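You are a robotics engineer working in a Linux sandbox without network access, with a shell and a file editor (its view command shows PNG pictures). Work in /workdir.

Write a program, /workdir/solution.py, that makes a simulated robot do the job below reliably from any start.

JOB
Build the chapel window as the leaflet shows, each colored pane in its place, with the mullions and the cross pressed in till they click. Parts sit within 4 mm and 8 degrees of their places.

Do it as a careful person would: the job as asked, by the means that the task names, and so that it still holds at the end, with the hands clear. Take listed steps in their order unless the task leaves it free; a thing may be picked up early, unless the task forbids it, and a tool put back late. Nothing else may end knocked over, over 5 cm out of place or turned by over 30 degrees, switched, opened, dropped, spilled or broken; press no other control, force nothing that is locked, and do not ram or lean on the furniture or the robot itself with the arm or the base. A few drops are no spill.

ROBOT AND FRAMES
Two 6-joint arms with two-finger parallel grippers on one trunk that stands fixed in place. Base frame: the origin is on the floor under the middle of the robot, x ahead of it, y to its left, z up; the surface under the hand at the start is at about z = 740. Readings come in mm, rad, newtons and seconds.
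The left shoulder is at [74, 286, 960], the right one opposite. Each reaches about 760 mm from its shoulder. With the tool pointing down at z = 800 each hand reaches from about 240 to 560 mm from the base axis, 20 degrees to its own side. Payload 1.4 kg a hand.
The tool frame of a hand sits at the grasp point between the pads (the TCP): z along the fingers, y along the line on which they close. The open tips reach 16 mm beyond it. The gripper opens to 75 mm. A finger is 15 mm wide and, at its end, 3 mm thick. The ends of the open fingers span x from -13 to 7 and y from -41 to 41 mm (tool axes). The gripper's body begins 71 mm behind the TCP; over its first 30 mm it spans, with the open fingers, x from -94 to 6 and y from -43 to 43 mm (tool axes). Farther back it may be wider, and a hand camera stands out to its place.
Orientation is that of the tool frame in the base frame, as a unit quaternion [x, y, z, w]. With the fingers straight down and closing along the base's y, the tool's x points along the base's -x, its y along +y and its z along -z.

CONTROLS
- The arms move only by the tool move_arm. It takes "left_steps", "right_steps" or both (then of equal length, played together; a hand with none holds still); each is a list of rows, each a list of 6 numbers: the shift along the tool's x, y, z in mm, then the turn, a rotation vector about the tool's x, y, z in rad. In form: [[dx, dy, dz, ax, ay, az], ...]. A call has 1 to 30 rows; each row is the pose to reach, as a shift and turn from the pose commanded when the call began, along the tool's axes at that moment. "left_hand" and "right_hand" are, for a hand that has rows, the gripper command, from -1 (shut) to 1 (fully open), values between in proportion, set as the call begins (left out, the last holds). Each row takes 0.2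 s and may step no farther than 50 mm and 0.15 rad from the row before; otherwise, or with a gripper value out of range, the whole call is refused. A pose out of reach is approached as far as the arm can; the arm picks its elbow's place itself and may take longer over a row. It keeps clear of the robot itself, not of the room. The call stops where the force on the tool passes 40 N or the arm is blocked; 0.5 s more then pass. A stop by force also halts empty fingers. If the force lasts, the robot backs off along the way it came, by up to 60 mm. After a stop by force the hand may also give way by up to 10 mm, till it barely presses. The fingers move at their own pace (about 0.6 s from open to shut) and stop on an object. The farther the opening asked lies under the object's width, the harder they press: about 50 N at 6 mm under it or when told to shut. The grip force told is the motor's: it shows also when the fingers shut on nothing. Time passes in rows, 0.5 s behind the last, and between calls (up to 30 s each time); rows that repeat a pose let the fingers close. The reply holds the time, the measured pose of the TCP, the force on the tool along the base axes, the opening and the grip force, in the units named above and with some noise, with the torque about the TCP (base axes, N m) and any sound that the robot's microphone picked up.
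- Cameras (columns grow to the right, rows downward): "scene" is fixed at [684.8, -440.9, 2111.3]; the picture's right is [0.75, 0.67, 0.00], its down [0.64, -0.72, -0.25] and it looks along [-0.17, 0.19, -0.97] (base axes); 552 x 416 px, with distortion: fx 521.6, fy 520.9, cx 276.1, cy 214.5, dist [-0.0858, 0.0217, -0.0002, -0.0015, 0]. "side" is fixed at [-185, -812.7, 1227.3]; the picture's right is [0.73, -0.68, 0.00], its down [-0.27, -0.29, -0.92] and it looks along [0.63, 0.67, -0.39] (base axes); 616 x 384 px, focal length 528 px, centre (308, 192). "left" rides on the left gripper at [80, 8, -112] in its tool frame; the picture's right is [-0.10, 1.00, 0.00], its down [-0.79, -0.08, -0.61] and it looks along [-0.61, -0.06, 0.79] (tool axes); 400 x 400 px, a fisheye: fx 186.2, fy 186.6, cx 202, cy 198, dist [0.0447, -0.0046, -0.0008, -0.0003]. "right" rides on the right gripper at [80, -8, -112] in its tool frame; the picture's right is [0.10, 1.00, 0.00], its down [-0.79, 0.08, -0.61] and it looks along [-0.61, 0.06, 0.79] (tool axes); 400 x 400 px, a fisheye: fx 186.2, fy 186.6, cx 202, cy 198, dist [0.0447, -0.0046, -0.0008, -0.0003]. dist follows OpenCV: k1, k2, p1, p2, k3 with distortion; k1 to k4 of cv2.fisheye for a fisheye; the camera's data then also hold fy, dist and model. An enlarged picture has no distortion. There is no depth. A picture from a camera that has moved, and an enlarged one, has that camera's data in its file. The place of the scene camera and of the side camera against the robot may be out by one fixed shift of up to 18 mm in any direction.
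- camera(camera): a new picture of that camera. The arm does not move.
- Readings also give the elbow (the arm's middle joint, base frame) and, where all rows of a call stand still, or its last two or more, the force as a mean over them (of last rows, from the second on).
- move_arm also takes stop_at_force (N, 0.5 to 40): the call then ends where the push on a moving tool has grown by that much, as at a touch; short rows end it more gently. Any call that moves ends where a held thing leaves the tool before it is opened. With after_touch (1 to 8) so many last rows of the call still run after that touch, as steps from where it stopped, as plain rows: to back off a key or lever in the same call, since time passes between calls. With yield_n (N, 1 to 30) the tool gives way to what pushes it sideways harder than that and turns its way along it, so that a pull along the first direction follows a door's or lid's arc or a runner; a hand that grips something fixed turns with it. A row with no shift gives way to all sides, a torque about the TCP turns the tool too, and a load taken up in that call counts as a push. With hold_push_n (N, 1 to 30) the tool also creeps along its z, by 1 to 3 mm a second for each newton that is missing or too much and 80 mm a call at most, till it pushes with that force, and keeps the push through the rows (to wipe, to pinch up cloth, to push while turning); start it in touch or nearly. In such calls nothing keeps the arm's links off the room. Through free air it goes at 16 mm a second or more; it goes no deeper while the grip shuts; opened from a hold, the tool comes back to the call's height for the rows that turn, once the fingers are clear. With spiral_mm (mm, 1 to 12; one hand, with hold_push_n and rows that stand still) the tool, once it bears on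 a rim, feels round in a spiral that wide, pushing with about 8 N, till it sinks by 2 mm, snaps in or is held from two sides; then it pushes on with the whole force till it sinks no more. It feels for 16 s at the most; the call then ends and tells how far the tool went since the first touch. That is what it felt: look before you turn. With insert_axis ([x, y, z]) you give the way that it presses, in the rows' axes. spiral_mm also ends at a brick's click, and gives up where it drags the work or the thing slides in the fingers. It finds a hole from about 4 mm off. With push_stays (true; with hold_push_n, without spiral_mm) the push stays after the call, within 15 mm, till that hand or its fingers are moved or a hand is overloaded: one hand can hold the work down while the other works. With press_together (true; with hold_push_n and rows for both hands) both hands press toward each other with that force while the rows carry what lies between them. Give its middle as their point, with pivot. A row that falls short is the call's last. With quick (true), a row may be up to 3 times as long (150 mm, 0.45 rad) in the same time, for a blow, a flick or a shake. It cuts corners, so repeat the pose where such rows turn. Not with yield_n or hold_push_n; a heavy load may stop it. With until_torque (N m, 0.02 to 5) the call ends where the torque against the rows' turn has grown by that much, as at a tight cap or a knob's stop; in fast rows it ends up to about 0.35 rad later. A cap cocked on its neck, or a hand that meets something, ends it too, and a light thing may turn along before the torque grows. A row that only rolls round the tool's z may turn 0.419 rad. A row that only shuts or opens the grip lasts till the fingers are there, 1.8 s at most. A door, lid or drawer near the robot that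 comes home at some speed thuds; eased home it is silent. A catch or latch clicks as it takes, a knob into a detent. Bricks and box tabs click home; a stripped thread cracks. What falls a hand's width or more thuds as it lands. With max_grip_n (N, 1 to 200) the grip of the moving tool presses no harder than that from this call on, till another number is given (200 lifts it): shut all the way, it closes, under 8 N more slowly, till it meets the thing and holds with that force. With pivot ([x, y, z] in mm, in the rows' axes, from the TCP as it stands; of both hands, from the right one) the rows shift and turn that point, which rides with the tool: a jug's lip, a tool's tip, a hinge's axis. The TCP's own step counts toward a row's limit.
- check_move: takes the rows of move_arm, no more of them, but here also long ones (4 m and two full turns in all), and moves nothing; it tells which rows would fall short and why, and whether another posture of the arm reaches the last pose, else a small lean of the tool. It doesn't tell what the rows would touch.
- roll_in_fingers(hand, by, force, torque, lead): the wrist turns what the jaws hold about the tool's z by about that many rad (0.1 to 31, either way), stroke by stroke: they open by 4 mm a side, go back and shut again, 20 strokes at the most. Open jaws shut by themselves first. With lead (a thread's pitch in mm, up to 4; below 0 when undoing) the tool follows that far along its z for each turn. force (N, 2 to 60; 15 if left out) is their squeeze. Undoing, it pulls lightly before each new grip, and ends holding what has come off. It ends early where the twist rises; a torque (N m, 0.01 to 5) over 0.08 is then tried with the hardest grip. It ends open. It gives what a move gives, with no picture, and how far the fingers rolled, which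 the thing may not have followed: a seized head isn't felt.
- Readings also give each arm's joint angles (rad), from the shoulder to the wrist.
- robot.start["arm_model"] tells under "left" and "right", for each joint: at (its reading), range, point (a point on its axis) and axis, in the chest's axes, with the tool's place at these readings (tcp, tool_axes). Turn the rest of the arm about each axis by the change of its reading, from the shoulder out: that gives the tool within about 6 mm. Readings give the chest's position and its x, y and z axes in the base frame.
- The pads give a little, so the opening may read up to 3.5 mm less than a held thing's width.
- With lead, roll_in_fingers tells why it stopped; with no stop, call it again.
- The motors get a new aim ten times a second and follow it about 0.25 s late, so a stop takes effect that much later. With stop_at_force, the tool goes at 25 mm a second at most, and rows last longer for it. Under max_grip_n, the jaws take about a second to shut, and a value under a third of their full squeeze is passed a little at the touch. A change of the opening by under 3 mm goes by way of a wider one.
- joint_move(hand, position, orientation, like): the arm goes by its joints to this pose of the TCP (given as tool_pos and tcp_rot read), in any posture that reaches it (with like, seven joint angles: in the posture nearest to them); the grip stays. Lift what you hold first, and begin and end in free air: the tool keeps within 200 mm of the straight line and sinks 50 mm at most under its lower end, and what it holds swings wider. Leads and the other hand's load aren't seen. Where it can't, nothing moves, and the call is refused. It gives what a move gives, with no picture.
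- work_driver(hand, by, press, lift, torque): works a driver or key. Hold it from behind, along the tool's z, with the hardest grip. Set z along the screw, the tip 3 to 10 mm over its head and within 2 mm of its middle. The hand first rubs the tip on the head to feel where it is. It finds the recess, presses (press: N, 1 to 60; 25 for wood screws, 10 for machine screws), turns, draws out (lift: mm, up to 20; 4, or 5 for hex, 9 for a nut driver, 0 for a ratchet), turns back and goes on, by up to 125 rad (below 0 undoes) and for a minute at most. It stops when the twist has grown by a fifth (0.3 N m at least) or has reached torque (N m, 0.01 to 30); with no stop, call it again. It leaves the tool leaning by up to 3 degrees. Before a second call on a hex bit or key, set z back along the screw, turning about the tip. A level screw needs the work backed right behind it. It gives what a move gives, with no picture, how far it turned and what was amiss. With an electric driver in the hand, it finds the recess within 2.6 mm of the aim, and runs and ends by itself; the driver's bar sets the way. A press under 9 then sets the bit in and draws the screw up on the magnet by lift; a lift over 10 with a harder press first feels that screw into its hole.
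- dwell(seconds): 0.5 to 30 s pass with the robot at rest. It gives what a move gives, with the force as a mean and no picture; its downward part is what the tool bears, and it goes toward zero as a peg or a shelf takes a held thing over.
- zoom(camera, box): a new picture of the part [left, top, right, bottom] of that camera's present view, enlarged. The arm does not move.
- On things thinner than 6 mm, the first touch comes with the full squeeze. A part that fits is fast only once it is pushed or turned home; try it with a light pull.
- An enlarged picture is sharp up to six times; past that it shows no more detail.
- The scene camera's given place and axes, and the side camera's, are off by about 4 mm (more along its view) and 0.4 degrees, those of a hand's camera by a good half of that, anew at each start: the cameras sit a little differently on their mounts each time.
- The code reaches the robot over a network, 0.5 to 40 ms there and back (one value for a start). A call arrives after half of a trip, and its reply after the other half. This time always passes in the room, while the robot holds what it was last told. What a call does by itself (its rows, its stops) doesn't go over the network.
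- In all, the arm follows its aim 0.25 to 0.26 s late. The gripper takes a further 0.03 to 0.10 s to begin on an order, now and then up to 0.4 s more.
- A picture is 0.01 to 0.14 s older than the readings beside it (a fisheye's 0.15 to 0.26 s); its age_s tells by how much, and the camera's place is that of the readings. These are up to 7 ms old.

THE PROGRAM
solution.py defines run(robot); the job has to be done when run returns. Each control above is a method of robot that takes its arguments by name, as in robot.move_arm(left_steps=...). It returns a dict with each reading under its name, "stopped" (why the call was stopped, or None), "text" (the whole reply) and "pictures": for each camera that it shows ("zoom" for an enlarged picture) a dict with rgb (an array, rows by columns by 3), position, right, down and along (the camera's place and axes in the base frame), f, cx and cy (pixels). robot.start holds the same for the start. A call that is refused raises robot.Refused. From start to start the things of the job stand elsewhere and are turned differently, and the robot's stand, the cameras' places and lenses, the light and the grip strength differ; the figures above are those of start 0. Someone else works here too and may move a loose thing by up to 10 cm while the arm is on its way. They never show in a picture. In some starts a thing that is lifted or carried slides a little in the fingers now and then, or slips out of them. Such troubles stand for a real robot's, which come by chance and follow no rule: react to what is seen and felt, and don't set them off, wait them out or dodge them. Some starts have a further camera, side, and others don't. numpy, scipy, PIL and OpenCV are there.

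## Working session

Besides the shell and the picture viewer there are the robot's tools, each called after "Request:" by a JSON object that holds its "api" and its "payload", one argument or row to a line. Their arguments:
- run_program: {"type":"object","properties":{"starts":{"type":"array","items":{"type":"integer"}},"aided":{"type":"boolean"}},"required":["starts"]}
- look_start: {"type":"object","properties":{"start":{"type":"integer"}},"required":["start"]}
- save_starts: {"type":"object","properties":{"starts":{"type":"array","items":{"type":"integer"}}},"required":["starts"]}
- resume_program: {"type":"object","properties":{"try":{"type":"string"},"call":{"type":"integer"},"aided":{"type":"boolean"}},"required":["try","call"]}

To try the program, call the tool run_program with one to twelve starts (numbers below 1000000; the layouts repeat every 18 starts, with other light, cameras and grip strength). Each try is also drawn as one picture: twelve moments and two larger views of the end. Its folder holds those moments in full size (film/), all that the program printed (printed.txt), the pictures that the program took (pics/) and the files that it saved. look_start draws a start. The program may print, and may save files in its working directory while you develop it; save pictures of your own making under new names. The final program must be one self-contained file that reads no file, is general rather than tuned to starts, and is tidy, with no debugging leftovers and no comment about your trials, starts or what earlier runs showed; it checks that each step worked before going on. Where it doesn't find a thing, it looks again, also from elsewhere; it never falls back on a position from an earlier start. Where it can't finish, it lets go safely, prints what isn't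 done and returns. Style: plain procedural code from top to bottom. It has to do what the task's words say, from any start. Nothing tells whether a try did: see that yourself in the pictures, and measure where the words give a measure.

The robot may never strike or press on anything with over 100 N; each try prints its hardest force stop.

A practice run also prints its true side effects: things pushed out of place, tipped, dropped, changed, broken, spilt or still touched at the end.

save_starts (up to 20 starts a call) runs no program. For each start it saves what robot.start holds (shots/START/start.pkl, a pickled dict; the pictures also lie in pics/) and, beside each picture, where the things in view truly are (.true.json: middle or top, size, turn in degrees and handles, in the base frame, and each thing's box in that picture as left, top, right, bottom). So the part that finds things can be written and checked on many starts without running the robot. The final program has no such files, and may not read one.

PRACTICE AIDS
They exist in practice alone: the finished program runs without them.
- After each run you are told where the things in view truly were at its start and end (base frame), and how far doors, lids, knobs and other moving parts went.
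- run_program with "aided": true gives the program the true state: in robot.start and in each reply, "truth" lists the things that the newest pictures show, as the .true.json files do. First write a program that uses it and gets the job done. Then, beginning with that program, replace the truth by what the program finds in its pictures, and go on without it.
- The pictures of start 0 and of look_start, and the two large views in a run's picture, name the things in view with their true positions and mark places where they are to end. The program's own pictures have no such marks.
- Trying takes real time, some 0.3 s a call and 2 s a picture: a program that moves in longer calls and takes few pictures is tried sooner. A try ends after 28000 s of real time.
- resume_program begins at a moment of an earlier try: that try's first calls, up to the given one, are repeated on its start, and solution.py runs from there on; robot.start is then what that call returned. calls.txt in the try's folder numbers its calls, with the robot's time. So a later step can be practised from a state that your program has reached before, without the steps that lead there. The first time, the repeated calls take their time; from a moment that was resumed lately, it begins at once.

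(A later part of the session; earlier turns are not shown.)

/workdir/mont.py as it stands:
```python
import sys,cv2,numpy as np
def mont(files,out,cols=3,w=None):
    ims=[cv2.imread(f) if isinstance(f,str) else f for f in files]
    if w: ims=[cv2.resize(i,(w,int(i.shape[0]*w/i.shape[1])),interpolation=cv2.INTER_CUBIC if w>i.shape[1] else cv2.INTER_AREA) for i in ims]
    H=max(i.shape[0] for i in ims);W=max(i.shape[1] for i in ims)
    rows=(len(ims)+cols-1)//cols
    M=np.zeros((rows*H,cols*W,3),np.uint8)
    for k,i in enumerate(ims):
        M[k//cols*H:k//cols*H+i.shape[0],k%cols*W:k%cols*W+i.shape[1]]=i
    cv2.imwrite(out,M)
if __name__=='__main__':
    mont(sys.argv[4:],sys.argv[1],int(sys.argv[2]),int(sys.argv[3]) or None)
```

Request:
{"api": "run_program", "payload": {
  "starts": [0],
  "aided": true
}}

```text
start 0: the program ran to its end; ended at 32 s after 43 calls; force stops 0; side effects: none; picture: runs/003_start0/film.png
truly, at the start (base frame, mm): window plinth middle [483.0, -50.0, 752.0], turned -91.0 degrees; flameless tea light middle [377.0, -8.0, 758.0], turned 123.0 degrees; flameless tea light middle [332.0, 138.0, 758.0], turned -82.0 degrees; green pane middle [354.0, -466.0, 766.0], turned -89.0 degrees; red pane middle [280.0, -317.0, 766.0], turned -89.0 degrees; green pane middle [422.0, -389.0, 766.0], turned -89.0 degrees; blue pane middle [284.0, -467.0, 766.0], turned -89.0 degrees; yellow pane middle [420.0, -314.0, 766.0], turned -89.0 degrees; blue pane middle [350.0, -316.0, 766.0], turned -89.0 degrees; purple pane middle [424.0, -464.0, 766.0], turned -89.0 degrees; white pane middle [352.0, -391.0, 766.0], turned -89.0 degrees; purple pane middle [282.0, -392.0, 766.0], turned -89.0 degrees; window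 gable middle [287.0, -115.0, 775.0], turned 79.0 degrees; grooved mullion middle [592.0, 304.0, 820.0], turned -107.0 degrees; grooved mullion middle [575.0, 250.0, 820.0], turned -107.0 degrees; grooved mullion middle [558.0, 197.0, 820.0], turned -107.0 degrees
truly, at the end (base frame, mm): window plinth middle [483.0, -50.0, 752.0], turned -91.0 degrees; flameless tea light middle [377.0, -8.0, 758.0], turned 123.0 degrees; flameless tea light middle [332.0, 138.0, 758.0], turned -82.0 degrees; green pane middle [354.0, -466.0, 766.0], turned -89.0 degrees; red pane middle [280.0, -317.0, 766.0], turned -89.0 degrees; green pane middle [422.0, -389.0, 766.0], turned -89.0 degrees; blue pane middle [284.0, -467.0, 766.0], turned -89.0 degrees; yellow pane middle [420.0, -314.0, 766.0], turned -89.0 degrees; blue pane middle [350.0, -316.0, 766.0], turned -89.0 degrees; purple pane middle [424.0, -464.0, 766.0], turned -89.0 degrees; white pane middle [352.0, -391.0, 766.0], turned -89.0 degrees; purple pane middle [282.0, -392.0, 766.0], turned -89.0 degrees; window gable middle [287.0, -115.0, 775.0], turned 79.0 degrees; grooved mullion middle [592.0, 304.0, 820.0], turned -107.0 degrees; grooved mullion middle [575.0, 250.0, 820.0], turned -107.0 degrees; grooved mullion middle [558.0, 197.0, 820.0], turned -107.0 degrees
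-252.9, 902.1] [-0.006, 1.0, 0.011, 0.005] [-1.9, 0.8, 0.3] [0.129, 0.298, 0.0, 1.792, 1.038, 1.548, 0.117] []
0.34 [0, 0, 1.5, 0, 0, 0] 1 24.3 [356.6, -252.7, 901.8] [-0.006, 1.0, 0.012, 0.007] [-2.8, 0.7, 1.7] [0.129, 0.298, 0.0, 1.792, 1.035, 1.548, 0.115] []
0.36 [0, 0, 1.5, 0, 0, 0] 1 25.0 [358.1, -252.7, 901.1] [-0.006, 1.0, 0.012, 0.009] [-0.6, 0.2, 2.3] [0.129, 0.3, 0.0, 1.792, 1.028, 1.548, 0.117] []
0.38 [0, 0, 1.5, 0, 0, 0] 1 25.7 [359.6, -252.4, 900.7] [-0.006, 1.0, 0.012, 0.012] [-0.3, 0.7, 3.3] [0.129, 0.3, 0.0, 1.792, 1.021, 1.548, 0.115] []
0.63 [0, 0, -1.5, 0, 0, 0] 1 26.5 [359.6, -252.6, 900.4] [-0.006, 1.0, 0.012, 0.012] [-1.8, 1.5, 1.7] [0.127, 0.302, 0.0, 1.792, 1.021, 1.548, 0.115] []
0.30 [0, 0, -1.5, 0, 0, 0] 1 27.2 [359.4, -252.6, 900.4] [-0.006, 1.0, 0.012, 0.011] [-1.8, 1.6, 0.9] [0.127, 0.302, 0.0, 1.792, 1.021, 1.548, 0.115] []
0.33 [0, 0, -1.5, 0, 0, 0] 1 27.9 [359.3, -253.5, 900.6] [-0.005, 1.0, 0.012, 0.011] [-2.7, 0.8, 0.1] [0.126, 0.3, 0.0, 1.792, 1.023, 1.548, 0.115] []
0.36 [0, 0, -1.5, 0, 0, 0] 1 28.6 [359.1, -253.5, 900.7] [-0.005, 1.0, 0.012, 0.011] [-2.3, 0.9, -0.2] [0.126, 0.302, 0.0, 1.792, 1.023, 1.548, 0.115] []
0.39 [0, 0, -1.5, 0, 0, 0] 1 29.4 [359.0, -253.5, 900.8] [-0.005, 1.0, 0.012, 0.011] [-2.7, 0.3, -1.0] [0.126, 0.3, 0.0, 1.792, 1.025, 1.548, 0.115] []
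0.39 [0, 0, -1.5, 0, 0, 0] 1 30.1 [358.8, -253.6, 901.0] [-0.005, 1.0, 0.012, 0.01] [-2.8, 0.8, -1.1] [0.126, 0.3, 0.0, 1.792, 1.026, 1.548, 0.115] []
t: 31.6
left_tool_pos: [270.9, 53.3, 960.6]
left_tcp_rot: [0.006, 1.0, 0.001, 0.012]
left_ft_force: [-0.2, 0.5, 0.7]
left_mean force: [-0.05, 0.08, -0.12]
left_ft_torque: [-0.01, 0.02, -0.03]
left_opening: 75.0
left_grasp_force: 0.0
left_joint angles: [0.78, 0.304, 0.0, 1.546, 1.274, 1.59, 0.766]
left_elbow: [129.5, 227.7, 1212.5]
right_tool_pos: [358.9, -253.7, 901.0]
right_tcp_rot: [-0.005, 1.0, 0.012, 0.011]
right_ft_force: [-3.2, -0.4, -0.7]
right_mean force: [-3.49, 0.34, -0.8]
right_ft_torque: [-0.02, -0.05, -0.06]
right_opening: 75.1
right_grasp_force: 0.0
right_joint angles: [0.126, 0.302, 0.0, 1.792, 1.026, 1.548, 0.115]
right_elbow: [158.3, -287.1, 1213.2]
chest position: [0.1, 0.2, 959.8]
chest axes: [[1.0, 0.0, 0.0], [0.0, 1.0, 0.0], [0.0, 0.0, 1.0]]
right hand would fall short: row 1 (row 1: joint 4 at its end (1 is at the shoulder); short by 245.0 mm and 0.0 rad; no clear posture reaches the last pose from here) dict_keys(['stopped', 'text', 'right hand would fall short', 'truth', 'pictures'])
```

```bash
cd /workdir; cat runs/003*/printed.txt | cut -c1-260 | head -150; ls runs/003*/pics | wc -l
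```

```text
/workdir/runs/003_start0 True 2
0.44 [0, 0, 0, 0, 0, 0] 1 0.8 [359.0, -256.8, 960.4] [-0.005, 1.0, 0.011, 0.006] [0.7, 0.3, 0.2] [0.115, 0.271, 0.0, 1.593, 1.264, 1.548, 0.105] []
t: 0.8
left_tool_pos: [270.8, 53.3, 960.5]
left_tcp_rot: [0.006, 1.0, 0.001, 0.012]
left_ft_force: [-0.5, 0.8, 0.1]
left_mean force: [-0.15, 0.27, -0.2]
left_ft_torque: [0.01, 0.0, -0.02]
left_opening: 75.0
left_grasp_force: 0.0
left_joint angles: [0.78, 0.304, 0.0, 1.546, 1.274, 1.59, 0.766]
left_elbow: [129.5, 227.7, 1212.5]
right_tool_pos: [359.0, -256.8, 960.4]
right_tcp_rot: [-0.005, 1.0, 0.011, 0.006]
right_ft_force: [0.7, 0.3, 0.2]
right_mean force: [0.25, -0.23, 0.11]
right_ft_torque: [0.0, 0.01, 0.01]
right_opening: 75.1
right_grasp_force: 0.0
right_joint angles: [0.115, 0.271, 0.0, 1.593, 1.264, 1.548, 0.105]
right_elbow: [148.1, -288.5, 1211.5]
right joints allow a turn about the tool's z of: [1.92, -2.269]
chest position: [0.1, 0.2, 959.8]
chest axes: [[1.0, 0.0, 0.0], [0.0, 1.0, 0.0], [0.0, 0.0, 1.0]]
dict_keys(['stopped', 'text', 't', 'left_tool_pos', 'left_tcp_rot', 'left_ft_force', 'left_mean force', 'left_ft_torque', 'left_opening', 'left_grasp_force', 'left_joint angles', 'left_elbow', 'right_tool_pos', 'right_tcp_rot', 'right_ft_force', 'right_mean fo
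0.36 [0, 0, 0, 0, 0, 0] 1 1.5 [359.0, -256.8, 960.4] [-0.005, 1.0, 0.011, 0.006] [-0.4, 0.3, -0.5] [0.115, 0.271, 0.0, 1.593, 1.264, 1.548, 0.105] []
0.40 [0, 0, 0, 0, 0, 0] 1 2.3 [359.0, -256.8, 960.4] [-0.005, 1.0, 0.011, 0.006] [-0.4, 0.7, 0.5] [0.115, 0.271, 0.0, 1.593, 1.264, 1.548, 0.105] []
0.40 [0, 0, 60, 0, 0, 0] 2 3.2 [354.7, -256.9, 908.3] [-0.006, 1.0, 0.011, -0.001] [-0.1, -1.1, 3.0] [0.117, 0.297, 0.0, 1.772, 1.073, 1.548, 0.105] []
0.32 [0, 0, 0, 0, 0, 0] 1 3.9 [359.8, -256.4, 907.4] [-0.006, 1.0, 0.012, 0.01] [-0.1, 0.1, 3.3] [0.117, 0.297, 0.0, 1.772, 1.051, 1.548, 0.105] []
0.33 [1.5, 0, 0, 0, 0, 0] 1 4.7 [358.4, -256.7, 906.1] [-0.006, 1.0, 0.012, 0.009] [0.9, -0.8, 2.6] [0.117, 0.297, 0.0, 1.777, 1.049, 1.548, 0.105] []
0.34 [1.5, 0, 0, 0, 0, 0] 1 5.4 [357.6, -256.7, 905.7] [-0.006, 1.0, 0.012, 0.007] [3.1, 0.0, 1.6] [0.117, 0.297, 0.0, 1.78, 1.049, 1.548, 0.105] []
0.71 [1.5, 0, 0, 0, 0, 0] 1 6.1 [355.5, -256.7, 904.3] [-0.006, 1.0, 0.011, 0.003] [3.0, 0.3, 1.9] [0.119, 0.295, 0.0, 1.787, 1.049, 1.548, 0.105] []
0.32 [1.5, 0, 0, 0, 0, 0] 1 6.8 [354.3, -256.7, 903.1] [-0.006, 1.0, 0.011, 0.002] [3.4, -0.4, 1.9] [0.119, 0.295, 0.0, 1.792, 1.047, 1.548, 0.105] []
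0.32 [1.5, 0, 0, 0, 0, 0] 1 7.6 [351.8, -256.9, 901.5] [-0.006, 1.0, 0.01, -0.002] [4.9, -0.1, 2.1] [0.117, 0.295, 0.0, 1.801, 1.045, 1.548, 0.105] []
0.31 [1.5, 0, 0, 0, 0, 0] 1 8.3 [350.7, -257.4, 900.5] [-0.006, 1.0, 0.01, -0.004] [5.4, -0.4, 1.1] [0.117, 0.295, 0.0, 1.806, 1.044, 1.548, 0.105] []
0.44 [-1.5, 0, 0, 0, 0, 0] 1 9.0 [351.1, -257.3, 900.3] [-0.006, 1.0, 0.01, -0.003] [3.7, 0.3, 0.8] [0.119, 0.295, 0.0, 1.806, 1.042, 1.548, 0.105] []
0.41 [-1.5, 0, 0, 0, 0, 0] 1 9.7 [351.0, -257.3, 900.1] [-0.006, 1.0, 0.01, -0.003] [0.8, 0.1, 0.8] [0.117, 0.295, 0.0, 1.808, 1.042, 1.548, 0.105] []
0.32 [-1.5, 0, 0, 0, 0, 0] 1 10.5 [350.9, -257.3, 900.0] [-0.006, 1.0, 0.01, -0.003] [-1.2, 0.8, -0.5] [0.119, 0.295, 0.0, 1.808, 1.042, 1.548, 0.105] []
0.65 [-1.5, 0, 0, 0, 0, 0] 1 11.2 [351.0, -257.4, 899.7] [-0.006, 1.0, 0.01, -0.003] [-2.1, -0.5, -0.3] [0.117, 0.295, 0.0, 1.808, 1.042, 1.548, 0.105] []
0.32 [-1.5, 0, 0, 0, 0, 0] 1 11.9 [351.0, -257.6, 899.6] [-0.006, 1.0, 0.01, -0.003] [-3.7, -0.3, -1.0] [0.117, 0.297, 0.0, 1.808, 1.042, 1.548, 0.105] []
0.32 [-1.5, 0, 0, 0, 0, 0] 1 12.7 [351.0, -257.4, 899.6] [-0.006, 1.0, 0.01, -0.003] [-4.8, -1.1, -1.1] [0.117, 0.297, 0.0, 1.808, 1.042, 1.548, 0.105] []
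0.33 [0, 1.5, 0, 0, 0, 0] 1 13.4 [351.7, -256.7, 900.3] [-0.007, 1.0, 0.011, -0.002] [-5.6, -1.1, -1.1] [0.119, 0.297, 0.0, 1.805, 1.042, 1.548, 0.105] []
0.32 [0, 1.5, 0, 0, 0, 0] 1 14.1 [353.0, -256.0, 901.2] [-0.008, 1.0, 0.011, 0.001] [-6.0, -1.1, -1.7] [0.12, 0.297, 0.0, 1.799, 1.042, 1.548, 0.106] []
0.32 [0, 1.5, 0, 0, 0, 0] 1 14.8 [353.0, -255.0, 901.1] [-0.009, 1.0, 0.011, 0.001] [-5.9, -1.7, -1.1] [0.124, 0.297, 0.0, 1.799, 1.04, 1.548, 0.106] []
0.30 [0, 1.5, 0, 0, 0, 0] 1 15.6 [353.8, -252.5, 901.9] [-0.01, 1.0, 0.011, 0.002] [-6.4, -1.4, -2.0] [0.131, 0.297, 0.0, 1.796, 1.042, 1.548, 0.11] []
0.77 [0, 1.5, 0, 0, 0, 0] 1 16.3 [354.5, -251.5, 902.2] [-0.01, 1.0, 0.011, 0.003] [-5.7, -2.0, -1.5] [0.133, 0.297, 0.0, 1.794, 1.042, 1.548, 0.113] []
0.36 [0, 1.5, 0, 0, 0, 0] 1 17.0 [354.4, -249.8, 902.4] [-0.011, 1.0, 0.011, 0.003] [-4.4, -2.2, -0.3] [0.14, 0.297, 0.0, 1.792, 1.04, 1.548, 0.119] []
0.31 [0, -1.5, 0, 0, 0, 0] 1 17.7 [354.5, -249.9, 902.4] [-0.01, 1.0, 0.011, 0.003] [-4.9, -1.4, -0.4] [0.138, 0.297, 0.0, 1.792, 1.04, 1.548, 0.119] []
0.32 [0, -1.5, 0, 0, 0, 0] 1 18.5 [354.7, -250.7, 902.3] [-0.009, 1.0, 0.011, 0.003] [-4.0, -0.9, -0.1] [0.136, 0.297, 0.0, 1.792, 1.04, 1.548, 0.119] []
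0.31 [0, -1.5, 0, 0, 0, 0] 1 19.2 [354.8, -251.1, 902.3] [-0.009, 1.0, 0.011, 0.004] [-4.6, -0.9, -1.0] [0.136, 0.297, 0.0, 1.792, 1.04, 1.548, 0.119] []
0.34 [0, -1.5, 0, 0, 0, 0] 1 19.9 [354.9, -251.8, 902.1] [-0.008, 1.0, 0.011, 0.004] [-4.8, -0.4, -1.2] [0.133, 0.297, 0.0, 1.792, 1.04, 1.548, 0.117] []
0.35 [0, -1.5, 0, 0, 0, 0] 1 20.6 [355.0, -252.0, 902.1] [-0.008, 1.0, 0.011, 0.004] [-4.5, -0.3, 0.1] [0.133, 0.297, 0.0, 1.792, 1.04, 1.548, 0.117] []
0.66 [0, -1.5, 0, 0, 0, 0] 1 21.4 [355.2, -252.8, 902.5] [-0.007, 1.0, 0.011, 0.004] [-2.9, 1.2, -1.1] [0.129, 0.297, 0.0, 1.792, 1.04, 1.548, 0.117] []
0.43 [0, 0, 1.5, 0, 0, 0] 1 22.1 [355.3, -252.8, 902.4] [-0.006, 1.0, 0.011, 0.004] [-3.1, 0.3, 0.2] [0.129, 0.297, 0.0, 1.792, 1.04, 1.548, 0.117] []
0.34 [0, 0, 1.5, 0, 0, 0] 1 22.8 [355.6, -252.8, 902.2] [-0.006, 1.0, 0.011, 0.005] [-2.6, 0.0, 1.2] [0.129, 0.298, 0.0, 1.792, 1.038, 1.548, 0.117] []
0.43 [0, 0, 1.5, 0, 0, 0] 1 23.6 [355.7, -252.9, 902.1] [-0.006, 1.0, 0.011, 0.005] [-1.9, 0.8, 0.3] [0.129, 0.298, 0.0, 1.792, 1.038, 1.548, 0.117] []
0.34 [0, 0, 1.5, 0, 0, 0] 1 24.3 [356.6, -252.7, 901.8] [-0.006, 1.0, 0.012, 0.007] [-2.8, 0.7, 1.7] [0.129, 0.298, 0.0, 1.792, 1.035, 1.548, 0.115] []
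0.36 [0, 0, 1.5, 0, 0, 0] 1 25.0 [358.1, -252.7, 901.1] [-0.006, 1.0, 0.012, 0.009] [-0.6, 0.2, 2.3] [0.129, 0.3, 0.0, 1.792, 1.028, 1.548, 0.117] []
0.38 [0, 0, 1.5, 0, 0, 0] 1 25.7 [359.6, -252.4, 900.7] [-0.006, 1.0, 0.012, 0.012] [-0.3, 0.7, 3.3] [0.129, 0.3, 0.0, 1.792, 1.021, 1.548, 0.115] []
0.63 [0, 0, -1.5, 0, 0, 0] 1 26.5 [359.6, -252.6, 900.4] [-0.006, 1.0, 0.012, 0.012] [-1.8, 1.5, 1.7] [0.127, 0.302, 0.0, 1.792, 1.021, 1.548, 0.115] []
0.30 [0, 0, -1.5, 0, 0, 0] 1 27.2 [359.4, -252.6, 900.4] [-0.006, 1.0, 0.012, 0.011] [-1.8, 1.6, 0.9] [0.127, 0.302, 0.0, 1.792, 1.021, 1.548, 0.115] []
0.33 [0, 0, -1.5, 0, 0, 0] 1 27.9 [359.3, -253.5, 900.6] [-0.005, 1.0, 0.012, 0.011] [-2.7, 0.8, 0.1] [0.126, 0.3, 0.0, 1.792, 1.023, 1.548, 0.115] []
0.36 [0, 0, -1.5, 0, 0, 0] 1 28.6 [359.1, -253.5, 900.7] [-0.005, 1.0, 0.012, 0.011] [-2.3, 0.9, -0.2] [0.126, 0.302, 0.0, 1.792, 1.023, 1.548, 0.115] []
0.39 [0, 0, -1.5, 0, 0, 0] 1 29.4 [359.0, -253.5, 900.8] [-0.005, 1.0, 0.012, 0.011] [-2.7, 0.3, -1.0] [0.126, 0.3, 0.0, 1.792, 1.025, 1.548, 0.115] []
0.39 [0, 0, -1.5, 0, 0, 0] 1 30.1 [358.8, -253.6, 901.0] [-0.005, 1.0, 0.012, 0.01] [-2.8, 0.8, -1.1] [0.126, 0.3, 0.0, 1.792, 1.026, 1.548, 0.115] []
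t: 31.6
left_tool_pos: [270.9, 53.3, 960.6]
left_tcp_rot: [0.006, 1.0, 0.001, 0.012]
left_ft_force: [-0.2, 0.5, 0.7]
left_mean force: [-0.05, 0.08, -0.12]
left_ft_torque: [-0.01, 0.02, -0.03]
left_opening: 75.0
left_grasp_force: 0.0
left_joint angles: [0.78, 0.304, 0.0, 1.546, 1.274, 1.59, 0.766]
left_elbow: [129.5, 227.7, 1212.5]
right_tool_pos: [358.9, -253.7, 901.0]
right_tcp_rot: [-0.005, 1.0, 0.012, 0.011]
right_ft_force: [-3.2, -0.4, -0.7]
right_mean force: [-3.49, 0.34, -0.8]
right_ft_torque: [-0.02, -0.05, -0.06]
right_opening: 75.1
right_grasp_force: 0.0
right_joint angles: [0.126, 0.302, 0.0, 1.792, 1.026, 1.548, 0.115]
right_elbow: [158.3, -287.1, 1213.2]
chest position: [0.1, 0.2, 959.8]
chest axes: [[1.0, 0.0, 0.0], [0.0, 1.0, 0.0], [0.0, 0.0, 1.0]]
right hand would fall short: row 1 (row 1: joint 4 at its end (1 is at the shoulder); short by 245.0 mm and 0.0 rad; no clear posture reaches the last pose from here) dict_keys(['stopped', 'text', 'right hand would fall short', 'truth', 'pictures'])
8
```

```bash
cd /workdir; cat > kin.py <<'E'
import numpy as np
from scipy.spatial.transform import Rotation as Ro
SIDE={'left':1.0,'right':-1.0}
LO=np.array([-2.583,-1.536,0.035,-1.536,0.035,-2.059]);HI=np.array([3.019,2.059,3.054,1.536,3.107,2.059])
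def rot(v): return Ro.from_rotvec(v).as_matrix()
def pose(R=np.eye(3),p=(0,0,0)):
    T=np.eye(4);T[:3,:3]=R;T[:3,3]=p;return T
def inv(T): return pose(T[:3,:3].T,-T[:3,:3].T@T[:3,3])
def Rz(a): c,s=np.cos(a),np.sin(a);return np.array([[c,-s,0],[s,c,0],[0,0,1.]])
def Ry(a): c,s=np.cos(a),np.sin(a);return np.array([[c,0,s],[0,1.,0],[-s,0,c]])
def Rx(a): c,s=np.cos(a),np.sin(a);return np.array([[1.,0,0],[0,c,-s],[0,s,c]])
def chain(h,q):
    s=SIDE[h]
    R=Rz(-s*q[0]);p=np.array([60,300*s,960.]);P=[p];A=[np.array([0,0,-s])]
    p=p+R@[20,0,0];P.append(p);A.append(R[:,1]);R=R@Ry(q[1])
    p=p+R@[0,0,264];P.append(p);A.append(R[:,1]);R=R@Ry(q[2]-np.pi/2)
    p=p+R@[245,0,60];P.append(p);A.append(R[:,1]);R=R@Ry(q[3]-np.pi/2)
    p=p+R@[0,0,-74];P.append(p);A.append(s*R[:,0]);R=R@Rx(s*(q[4]-np.pi/2))
    P.append(p);A.append(s*R[:,2]);R=R@Rz(s*q[5])
    return pose(R@np.diag([-1.,1,-1]),p+R@[-44,0,-166.3]),np.array(P),np.array(A)
def fk(h,q): return chain(h,q)[0]
def jac(h,q):
    T,P,A=chain(h,q)
    return np.vstack([np.cross(A,T[:3,3]-P).T,A.T])
def ik(h,T):
    s=SIDE[h];R=T[:3,:3]
    w=T[:3,3]+R@[-44,0,-166.3]-[60,300*s,960.]
    a=np.arctan2(w[1],w[0]);R1=Rz(a).T@R;z=R1[:,2]
    pitch=np.arctan2(-z[2],z[0])
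    x=np.hypot(w[0],w[1])-20-74*np.cos(pitch);y=w[2]+74*np.sin(pitch)
    L=np.hypot(245,60);d=np.hypot(x,y)
    c=(d*d-264**2-L*L)/(2*264*L)
    if abs(c)>1: return None
    e=np.arccos(c)
    q2=np.arctan2(x,y)-np.arctan2(L*np.sin(e),264+L*c)
    q3=e+np.arctan2(60,245)
    q4=pitch-q2-q3+np.pi/2
    M=Ry(pitch-np.pi/2).T@R1@np.diag([-1.,1,-1])
    b=np.arctan2(-M[1,2],M[2,2]);g=np.arctan2(-M[0,1],M[0,0])
    return np.array([-s*a,q2,q3,q4,np.pi/2+s*b,s*g])
def read(r,h): return pose(Ro.from_quat(r[h+'_tcp_rot']).as_matrix(),r[h+'_tool_pos'])
def joints(r,h): return np.delete(np.array(r[h+'_joint angles']),2)
def rel(A,B):
    D=inv(A)@B
    return np.r_[D[:3,3],Ro.from_matrix(D[:3,:3]).as_rotvec()]
if __name__=='__main__':
    import pickle
    np.set_printoptions(precision=4,suppress=True,linewidth=200)
    for s in (0,1,5,11):
        d=pickle.load(open(f'shots/{s}/start.pkl','rb'))
        for h in SIDE:
            q=np.delete(d['arm_model'][h]['at'],2);T=read(d,h)
            print(rel(fk(h,q),T),ik(h,T)-q)
    q=np.array([.3,.8,1.2,.4,1.1,-1.3]);print(ik('left',fk('left',q))-q,ik('right',fk('right',q))-q)
E
python3 kin.py
cat > solution.py <<'E'
import pickle,time,os,sys
sys.path.insert(0,'/workdir')
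from kin import *
def run(robot):
    L=[];h='right'
    for p,R in (([400,-250,900],np.diag([-1.,1,-1])),([520,-100,930],Ry(-0.6)@np.diag([-1.,1,-1]))):
        C=pose(R,p);q0=ik(h,C)
        r=robot.joint_move(hand=h,position=list(map(float,p)),orientation=Ro.from_matrix(R).as_quat().tolist())
        print(r['text'][:20],r['right_tool_pos'],r['right_joint angles'],q0)
        for j in range(6):
            a=0.03 if j<3 else 0.06
            for f in np.r_[np.linspace(0,1,4)[1:],np.linspace(1,-1,11)[1:],np.linspace(-1,1,11)[1:],0]:
                q=q0.copy();q[j]+=a*f;N=fk(h,q)
                row=rel(C,N).tolist();C=N
                r=robot.move_arm(right_steps=[row]*3)
                L.append((j,q,{k:v for k,v in r.items() if k not in('text','truth','pictures')}))
    pickle.dump(L,open('log.pkl','wb'))
E
```

```text
[-0.0215 -0.0272  0.0634 -0.0016  0.0008 -0.0004] [ 0.0003  0.0017 -0.0019  0.0018  0.0006  0.0007]
[ 0.1362  0.1107 -0.0864  0.001   0.0008 -0.0003] [ 0.0008  0.0003 -0.0007  0.0012  0.0009  0.0005]
[ 0.0366  0.1175  0.1318  0.0007 -0.0004  0.0003] [-0.0008  0.0001  0.0004 -0.0005 -0.0008 -0.0011]
[ 0.0659  0.1592  0.157  -0.0001  0.0008  0.0018] [ 0.0001  0.0005  0.0002  0.     -0.0005  0.0019]
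[ 0.2684  0.2208 -0.0721  0.001  -0.0007 -0.0011] [-0.0019 -0.0005  0.0002  0.0002 -0.0012 -0.0008]
[-0.1383  0.2017 -0.1153 -0.0017  0.0006 -0.0007] [ 0.0003  0.0013 -0.0018  0.002  -0.001  -0.0003]
[ 0.0565  0.0037 -0.1653 -0.0007  0.0002  0.0006] [ 0.0004 -0.0002 -0.0004  0.0006  0.0007 -0.0002]
[ 0.0206 -0.1041  0.1099  0.0005  0.0005  0.0008] [ 0.      0.0002  0.0003 -0.0006  0.0007  0.0008]
[ 0.  0. -0.  0.  0.  0.] [ 0.  0. -0.  0.  0.  0.]
```

Request:
{"api": "run_program", "payload": {
  "starts": [1]
}}

```text
start 1: the program ran to its end; ended at 320 s after 290 calls; force stops 0; side effects: none; picture: runs/004_start1/film.png
truly, at the start (base frame, mm): window plinth middle [486.0, -16.0, 752.0], turned 54.0 degrees; flameless tea light middle [381.0, 280.0, 758.0], turned 28.0 degrees; flameless tea light middle [393.0, 401.0, 758.0], turned -97.0 degrees; green pane middle [428.0, -399.0, 766.0], turned -96.0 degrees; red pane middle [374.0, -242.0, 766.0], turned -96.0 degrees; green pane middle [505.0, -332.0, 766.0], turned -96.0 degrees; blue pane middle [358.0, -392.0, 766.0], turned -96.0 degrees; yellow pane middle [513.0, -257.0, 766.0], turned -96.0 degrees; blue pane middle [443.0, -250.0, 766.0], turned -96.0 degrees; purple pane middle [497.0, -406.0, 766.0], turned -96.0 degrees; white pane middle [435.0, -324.0, 766.0], turned -96.0 degrees; purple pane middle [366.0, -317.0, 766.0], turned -96.0 degrees; window gable middle [309.0, -8.0, 775.0], turned 83.0 degrees; grooved mullion middle [539.0, 341.0, 820.0], turned -67.0 degrees; grooved mullion middle [562.0, 290.0, 820.0], turned -67.0 degrees; grooved mullion middle [584.0, 238.0, 820.0], turned -67.0 degrees
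truly, at the end (base frame, mm): window plinth middle [486.0, -16.0, 752.0], turned 54.0 degrees; flameless tea light middle [381.0, 280.0, 758.0], turned 28.0 degrees; flameless tea light middle [393.0, 401.0, 758.0], turned -97.0 degrees; green pane middle [428.0, -399.0, 766.0], turned -96.0 degrees; red pane middle [374.0, -242.0, 766.0], turned -96.0 degrees; green pane middle [505.0, -332.0, 766.0], turned -96.0 degrees; blue pane middle [358.0, -392.0, 766.0], turned -96.0 degrees; yellow pane middle [513.0, -257.0, 766.0], turned -96.0 degrees; blue pane middle [443.0, -250.0, 766.0], turned -96.0 degrees; purple pane middle [497.0, -406.0, 766.0], turned -96.0 degrees; white pane middle [435.0, -324.0, 766.0], turned -96.0 degrees; purple pane middle [366.0, -317.0, 766.0], turned -96.0 degrees; window gable middle [309.0, -8.0, 775.0], turned 83.0 degrees; grooved mullion middle [539.0, 341.0, 820.0], turned -67.0 degrees; grooved mullion middle [562.0, 290.0, 820.0], turned -67.0 degrees; grooved mullion middle [584.0, 238.0, 820.0], turned -67.0 degrees
t: 1.0
left_tool_pos [387.4, -250.2, 900.9] [0.124, 0.468, 0.0, 1.571, 1.147, 1.56, 0.171] [0.12947987 0.47582783 1.55240641 1.11335841 1.57079633 0.12947987]
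t: 160.8
left_tool_p [502.5, -93.0, 934.1] [0.476, 0.531, 0.0, 1.379, 0.714, 1.775, 0.353] [0.4612445  0.5594017  1.36504187 0.66748433 1.82482091 0.38926121]
```

```bash
cd /workdir; python3 -c "import matplotlib" ; cat > plot.py <<'E'
import cv2,numpy as np
COL=[(200,0,0),(0,0,220),(0,150,0),(0,140,255),(180,0,180),(150,150,0),(0,0,0)]
def plot(series,title='',W=400,H=300,lines=True):
    im=np.full((H,W,3),255,np.uint8)
    X=np.concatenate([s[0] for s in series]);Y=np.concatenate([s[1] for s in series])
    x0,x1,y0,y1=X.min(),X.max()+1e-9,Y.min(),Y.max()+1e-9
    f=lambda x,y:(int(45+(x-x0)/(x1-x0)*(W-55)),int(H-20-(y-y0)/(y1-y0)*(H-45)))
    if y0<0<y1: cv2.line(im,f(x0,0),f(x1,0),(200,200,200))
    if x0<0<x1: cv2.line(im,f(0,y0),f(0,y1),(200,200,200))
    for k,(x,y) in enumerate(series):
        P=[f(a,b) for a,b in zip(x,y)]
        for i,p in enumerate(P):
            cv2.circle(im,p,2,COL[k%7],-1)
            if i and lines: cv2.line(im,P[i-1],p,COL[k%7],1,cv2.LINE_AA)
    t=lambda s,p:cv2.putText(im,s,p,cv2.FONT_HERSHEY_SIMPLEX,0.4,(0,0,0),1,cv2.LINE_AA)
    t(title,(50,12));t('%.3g'%y1,(0,28));t('%.3g'%y0,(0,H-22));t('%.3g'%x0,(40,H-5));t('%.3g'%x1,(W-45,H-5))
    return im
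E
cat > a1.py <<'E'
import pickle
from kin import *
from plot import *
from mont import mont
np.set_printoptions(precision=3,suppress=True,linewidth=200)
L=pickle.load(open('runs/004_start1/log.pkl','rb'))
ims=[]
for part in (L[:144],L[144:]):
    Q=np.array([l[1] for l in part]);M=np.array([joints(l[2],'right') for l in part]);J=np.array([l[0] for l in part])
    tau=np.array([jac('right',m).T@np.r_[np.array(l[2]['right_mean force'])/1000,l[2]['right_ft_torque']] for l,m in zip(part,M)])
    for j in range(6):
        k=J==j
        ims.append(plot([(Q[k,j]-Q[-1,j],M[k,j]-Q[-1,j])],'J%d'%(j+1)))
        print(j,np.polyfit((Q-M)[:,j],tau[:,j],1), (Q-M)[:,j].min(),(Q-M)[:,j].max())
    for j in range(6):
        ims.append(plot([((Q-M)[:,j],tau[:,j])],'tau J%d'%(j+1),lines=False))
mont(ims,'v/a.png',6,300)
E
python3 a1.py
```

```text
0 [-26.678   0.005] -0.010520130397744798 0.01047986960225522
1 [4.222 0.279] -0.030172169734635546 0.027827830265364506
2 [-72.825  -0.206] -0.02059359111869652 0.016406408881303403
3 [-17.259   0.115] -0.02564158555687479 0.024358414443125254
4 [-5.694 -0.026] -0.024203673205103415 0.023796326794896627
5 [-4.307  0.005] -0.017520130397744818 0.014479869602255196
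0 [-48.765  -0.1  ] -0.005755504371543263 0.010244495628456751
1 [-9.821  0.336] -0.03259829960401661 0.02640170039598344
2 [-88.478   0.101] -0.024958132735869665 0.017041867264130373
3 [-6.186  0.427] -0.02751566634789071 0.02848433365210923
4 [-2.909  0.004] -0.02217908914092659 0.024820910859073342
5 [-5.342 -0.046] -0.016738787826703627 0.0142612121732964Traceback (most recent call last):
  File "<string>", line 1, in <module>
    import matplotlib
ModuleNotFoundError: No module named 'matplotlib'
```

View /workdir/v/a.png

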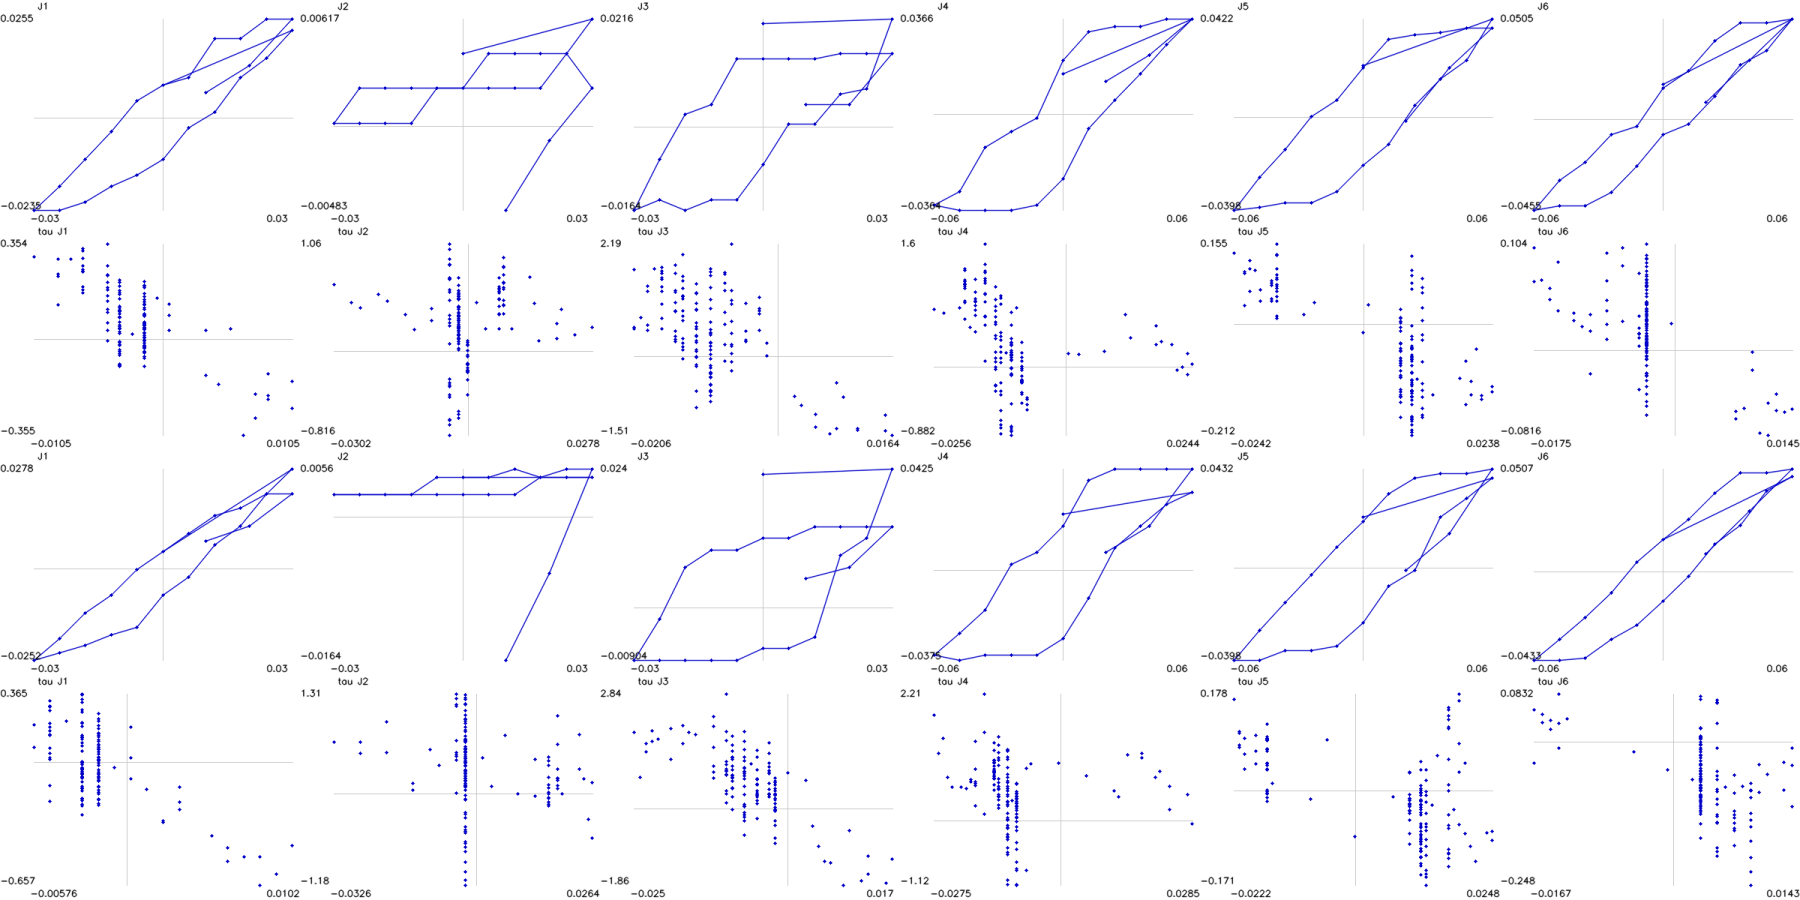

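```bash
cd /workdir; cat >> kin.py <<'E'
def measured(r,h):
    q=joints(r,h);T=read(r,h)
    e=rel(fk(h,q),T);R=T[:3,:3];e=np.r_[R@e[:3],R@e[3:]]
    w=np.r_[[1/0.1]*3,[1/0.001]*3]
    A=np.vstack([jac(h,q)*w[:,None],np.eye(6)/0.0008])
    return q+np.linalg.lstsq(A,np.r_[e*w,np.zeros(6)],rcond=None)[0]
E
cat > solution.py <<'E'
import pickle,time,os,sys
sys.path.insert(0,'/workdir')
from kin import *
def run(robot):
    L=[]
    for k,(p,R) in enumerate((([400,-250,900],np.diag([-1.,1,-1])),([560,-100,960],Ry(-0.6)@np.diag([-1.,1,-1])))):
        C={};q0={}
        for h in SIDE:
            M=np.diag([1,-SIDE[h],1]);pp=M@p+[0,100*(h=='left'),0]
            C[h]=pose(R,pp);q0[h]=ik(h,C[h])
            r=robot.joint_move(hand=h,position=list(map(float,pp)),orientation=Ro.from_matrix(R).as_quat().tolist())
        a=np.array([0.025,0.06,-0.045,0.06,0.06,0.04])
        for f in np.r_[np.linspace(0,1,5)[1:],np.linspace(1,-1,41)[1:],np.linspace(-1,1,41)[1:],np.linspace(1,-1,13)[1:],np.linspace(-1,1,13)[1:]]:
            rows={};Q={}
            for h in SIDE:
                Q[h]=q0[h]+a*f;N=fk(h,Q[h])
                rows[h+'_steps']=[rel(C[h],N).tolist()]*(1 if h=='left' or 1 else 1);C[h]=N
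            r=robot.move_arm(**rows)
            L.append((k,Q,{k:v for k,v in r.items() if k not in('text','truth','pictures')}))
    pickle.dump(L,open('log.pkl','wb'))
E
cat > a1.py <<'E'
import pickle,sys
from kin import *
from plot import *
from mont import mont
np.set_printoptions(precision=3,suppress=True,linewidth=200)
L=pickle.load(open(sys.argv[1]+'/log.pkl','rb'))
ims=[]
for k in (0,1):
  for h in SIDE:
    part=[l for l in L if l[0]==k]
    Q=np.array([l[1][h] for l in part]);M=np.array([measured(l[2],h) for l in part])
    for j in range(6):
        ims.append(plot([(Q[:84,j]-Q[:,j].mean(),(Q-M)[:84,j]),(Q[83:,j]-Q[:,j].mean(),(Q-M)[83:,j])],'J%d %s'%(j+1,h)))
mont(ims,'v/a.png',6,300)
E
```

```text
(no output)
```

Request:
{"api": "run_program", "payload": {
  "starts": [2],
  "aided": true
}}

```text
start 2: the program ran to its end; ended at 167 s after 220 calls; force stops 0; side effects: none; picture: runs/005_start2/film.png
truly, at the start (base frame, mm): window plinth middle [467.0, 19.0, 752.0], turned -95.0 degrees; flameless tea light middle [444.0, 393.0, 758.0], turned 16.0 degrees; flameless tea light middle [326.0, 401.0, 758.0], turned -99.0 degrees; green pane middle [465.0, -346.0, 766.0], turned -87.0 degrees; red pane middle [386.0, -201.0, 766.0], turned -87.0 degrees; green pane middle [530.0, -267.0, 766.0], turned -87.0 degrees; blue pane middle [395.0, -350.0, 766.0], turned -87.0 degrees; yellow pane middle [526.0, -192.0, 766.0], turned -87.0 degrees; blue pane middle [456.0, -196.0, 766.0], turned -87.0 degrees; purple pane middle [535.0, -342.0, 766.0], turned -87.0 degrees; white pane middle [460.0, -271.0, 766.0], turned -87.0 degrees; purple pane middle [390.0, -275.0, 766.0], turned -87.0 degrees; window gable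 middle [614.0, -1.0, 775.0], turned 80.0 degrees; grooved mullion middle [591.0, 352.0, 820.0], turned -82.0 degrees; grooved mullion middle [599.0, 297.0, 820.0], turned -82.0 degrees; grooved mullion middle [607.0, 241.0, 820.0], turned -82.0 degrees
truly, at the end (base frame, mm): window plinth middle [467.0, 19.0, 752.0], turned -95.0 degrees; flameless tea light middle [444.0, 393.0, 758.0], turned 16.0 degrees; flameless tea light middle [326.0, 401.0, 758.0], turned -99.0 degrees; green pane middle [465.0, -346.0, 766.0], turned -87.0 degrees; red pane middle [386.0, -201.0, 766.0], turned -87.0 degrees; green pane middle [530.0, -267.0, 766.0], turned -87.0 degrees; blue pane middle [395.0, -350.0, 766.0], turned -87.0 degrees; yellow pane middle [526.0, -192.0, 766.0], turned -87.0 degrees; blue pane middle [456.0, -196.0, 766.0], turned -87.0 degrees; purple pane middle [535.0, -342.0, 766.0], turned -87.0 degrees; white pane middle [460.0, -271.0, 766.0], turned -87.0 degrees; purple pane middle [390.0, -275.0, 766.0], turned -87.0 degrees; window gable middle [614.0, -1.0, 775.0], turned 80.0 degrees; grooved mullion middle [591.0, 352.0, 820.0], turned -82.0 degrees; grooved mullion middle [599.0, 297.0, 820.0], turned -82.0 degrees; grooved mullion middle [607.0, 241.0, 820.0], turned -82.0 degrees
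```

```bash
cd /workdir; python3 a1.py runs/005*
```

```text
(no output)
```

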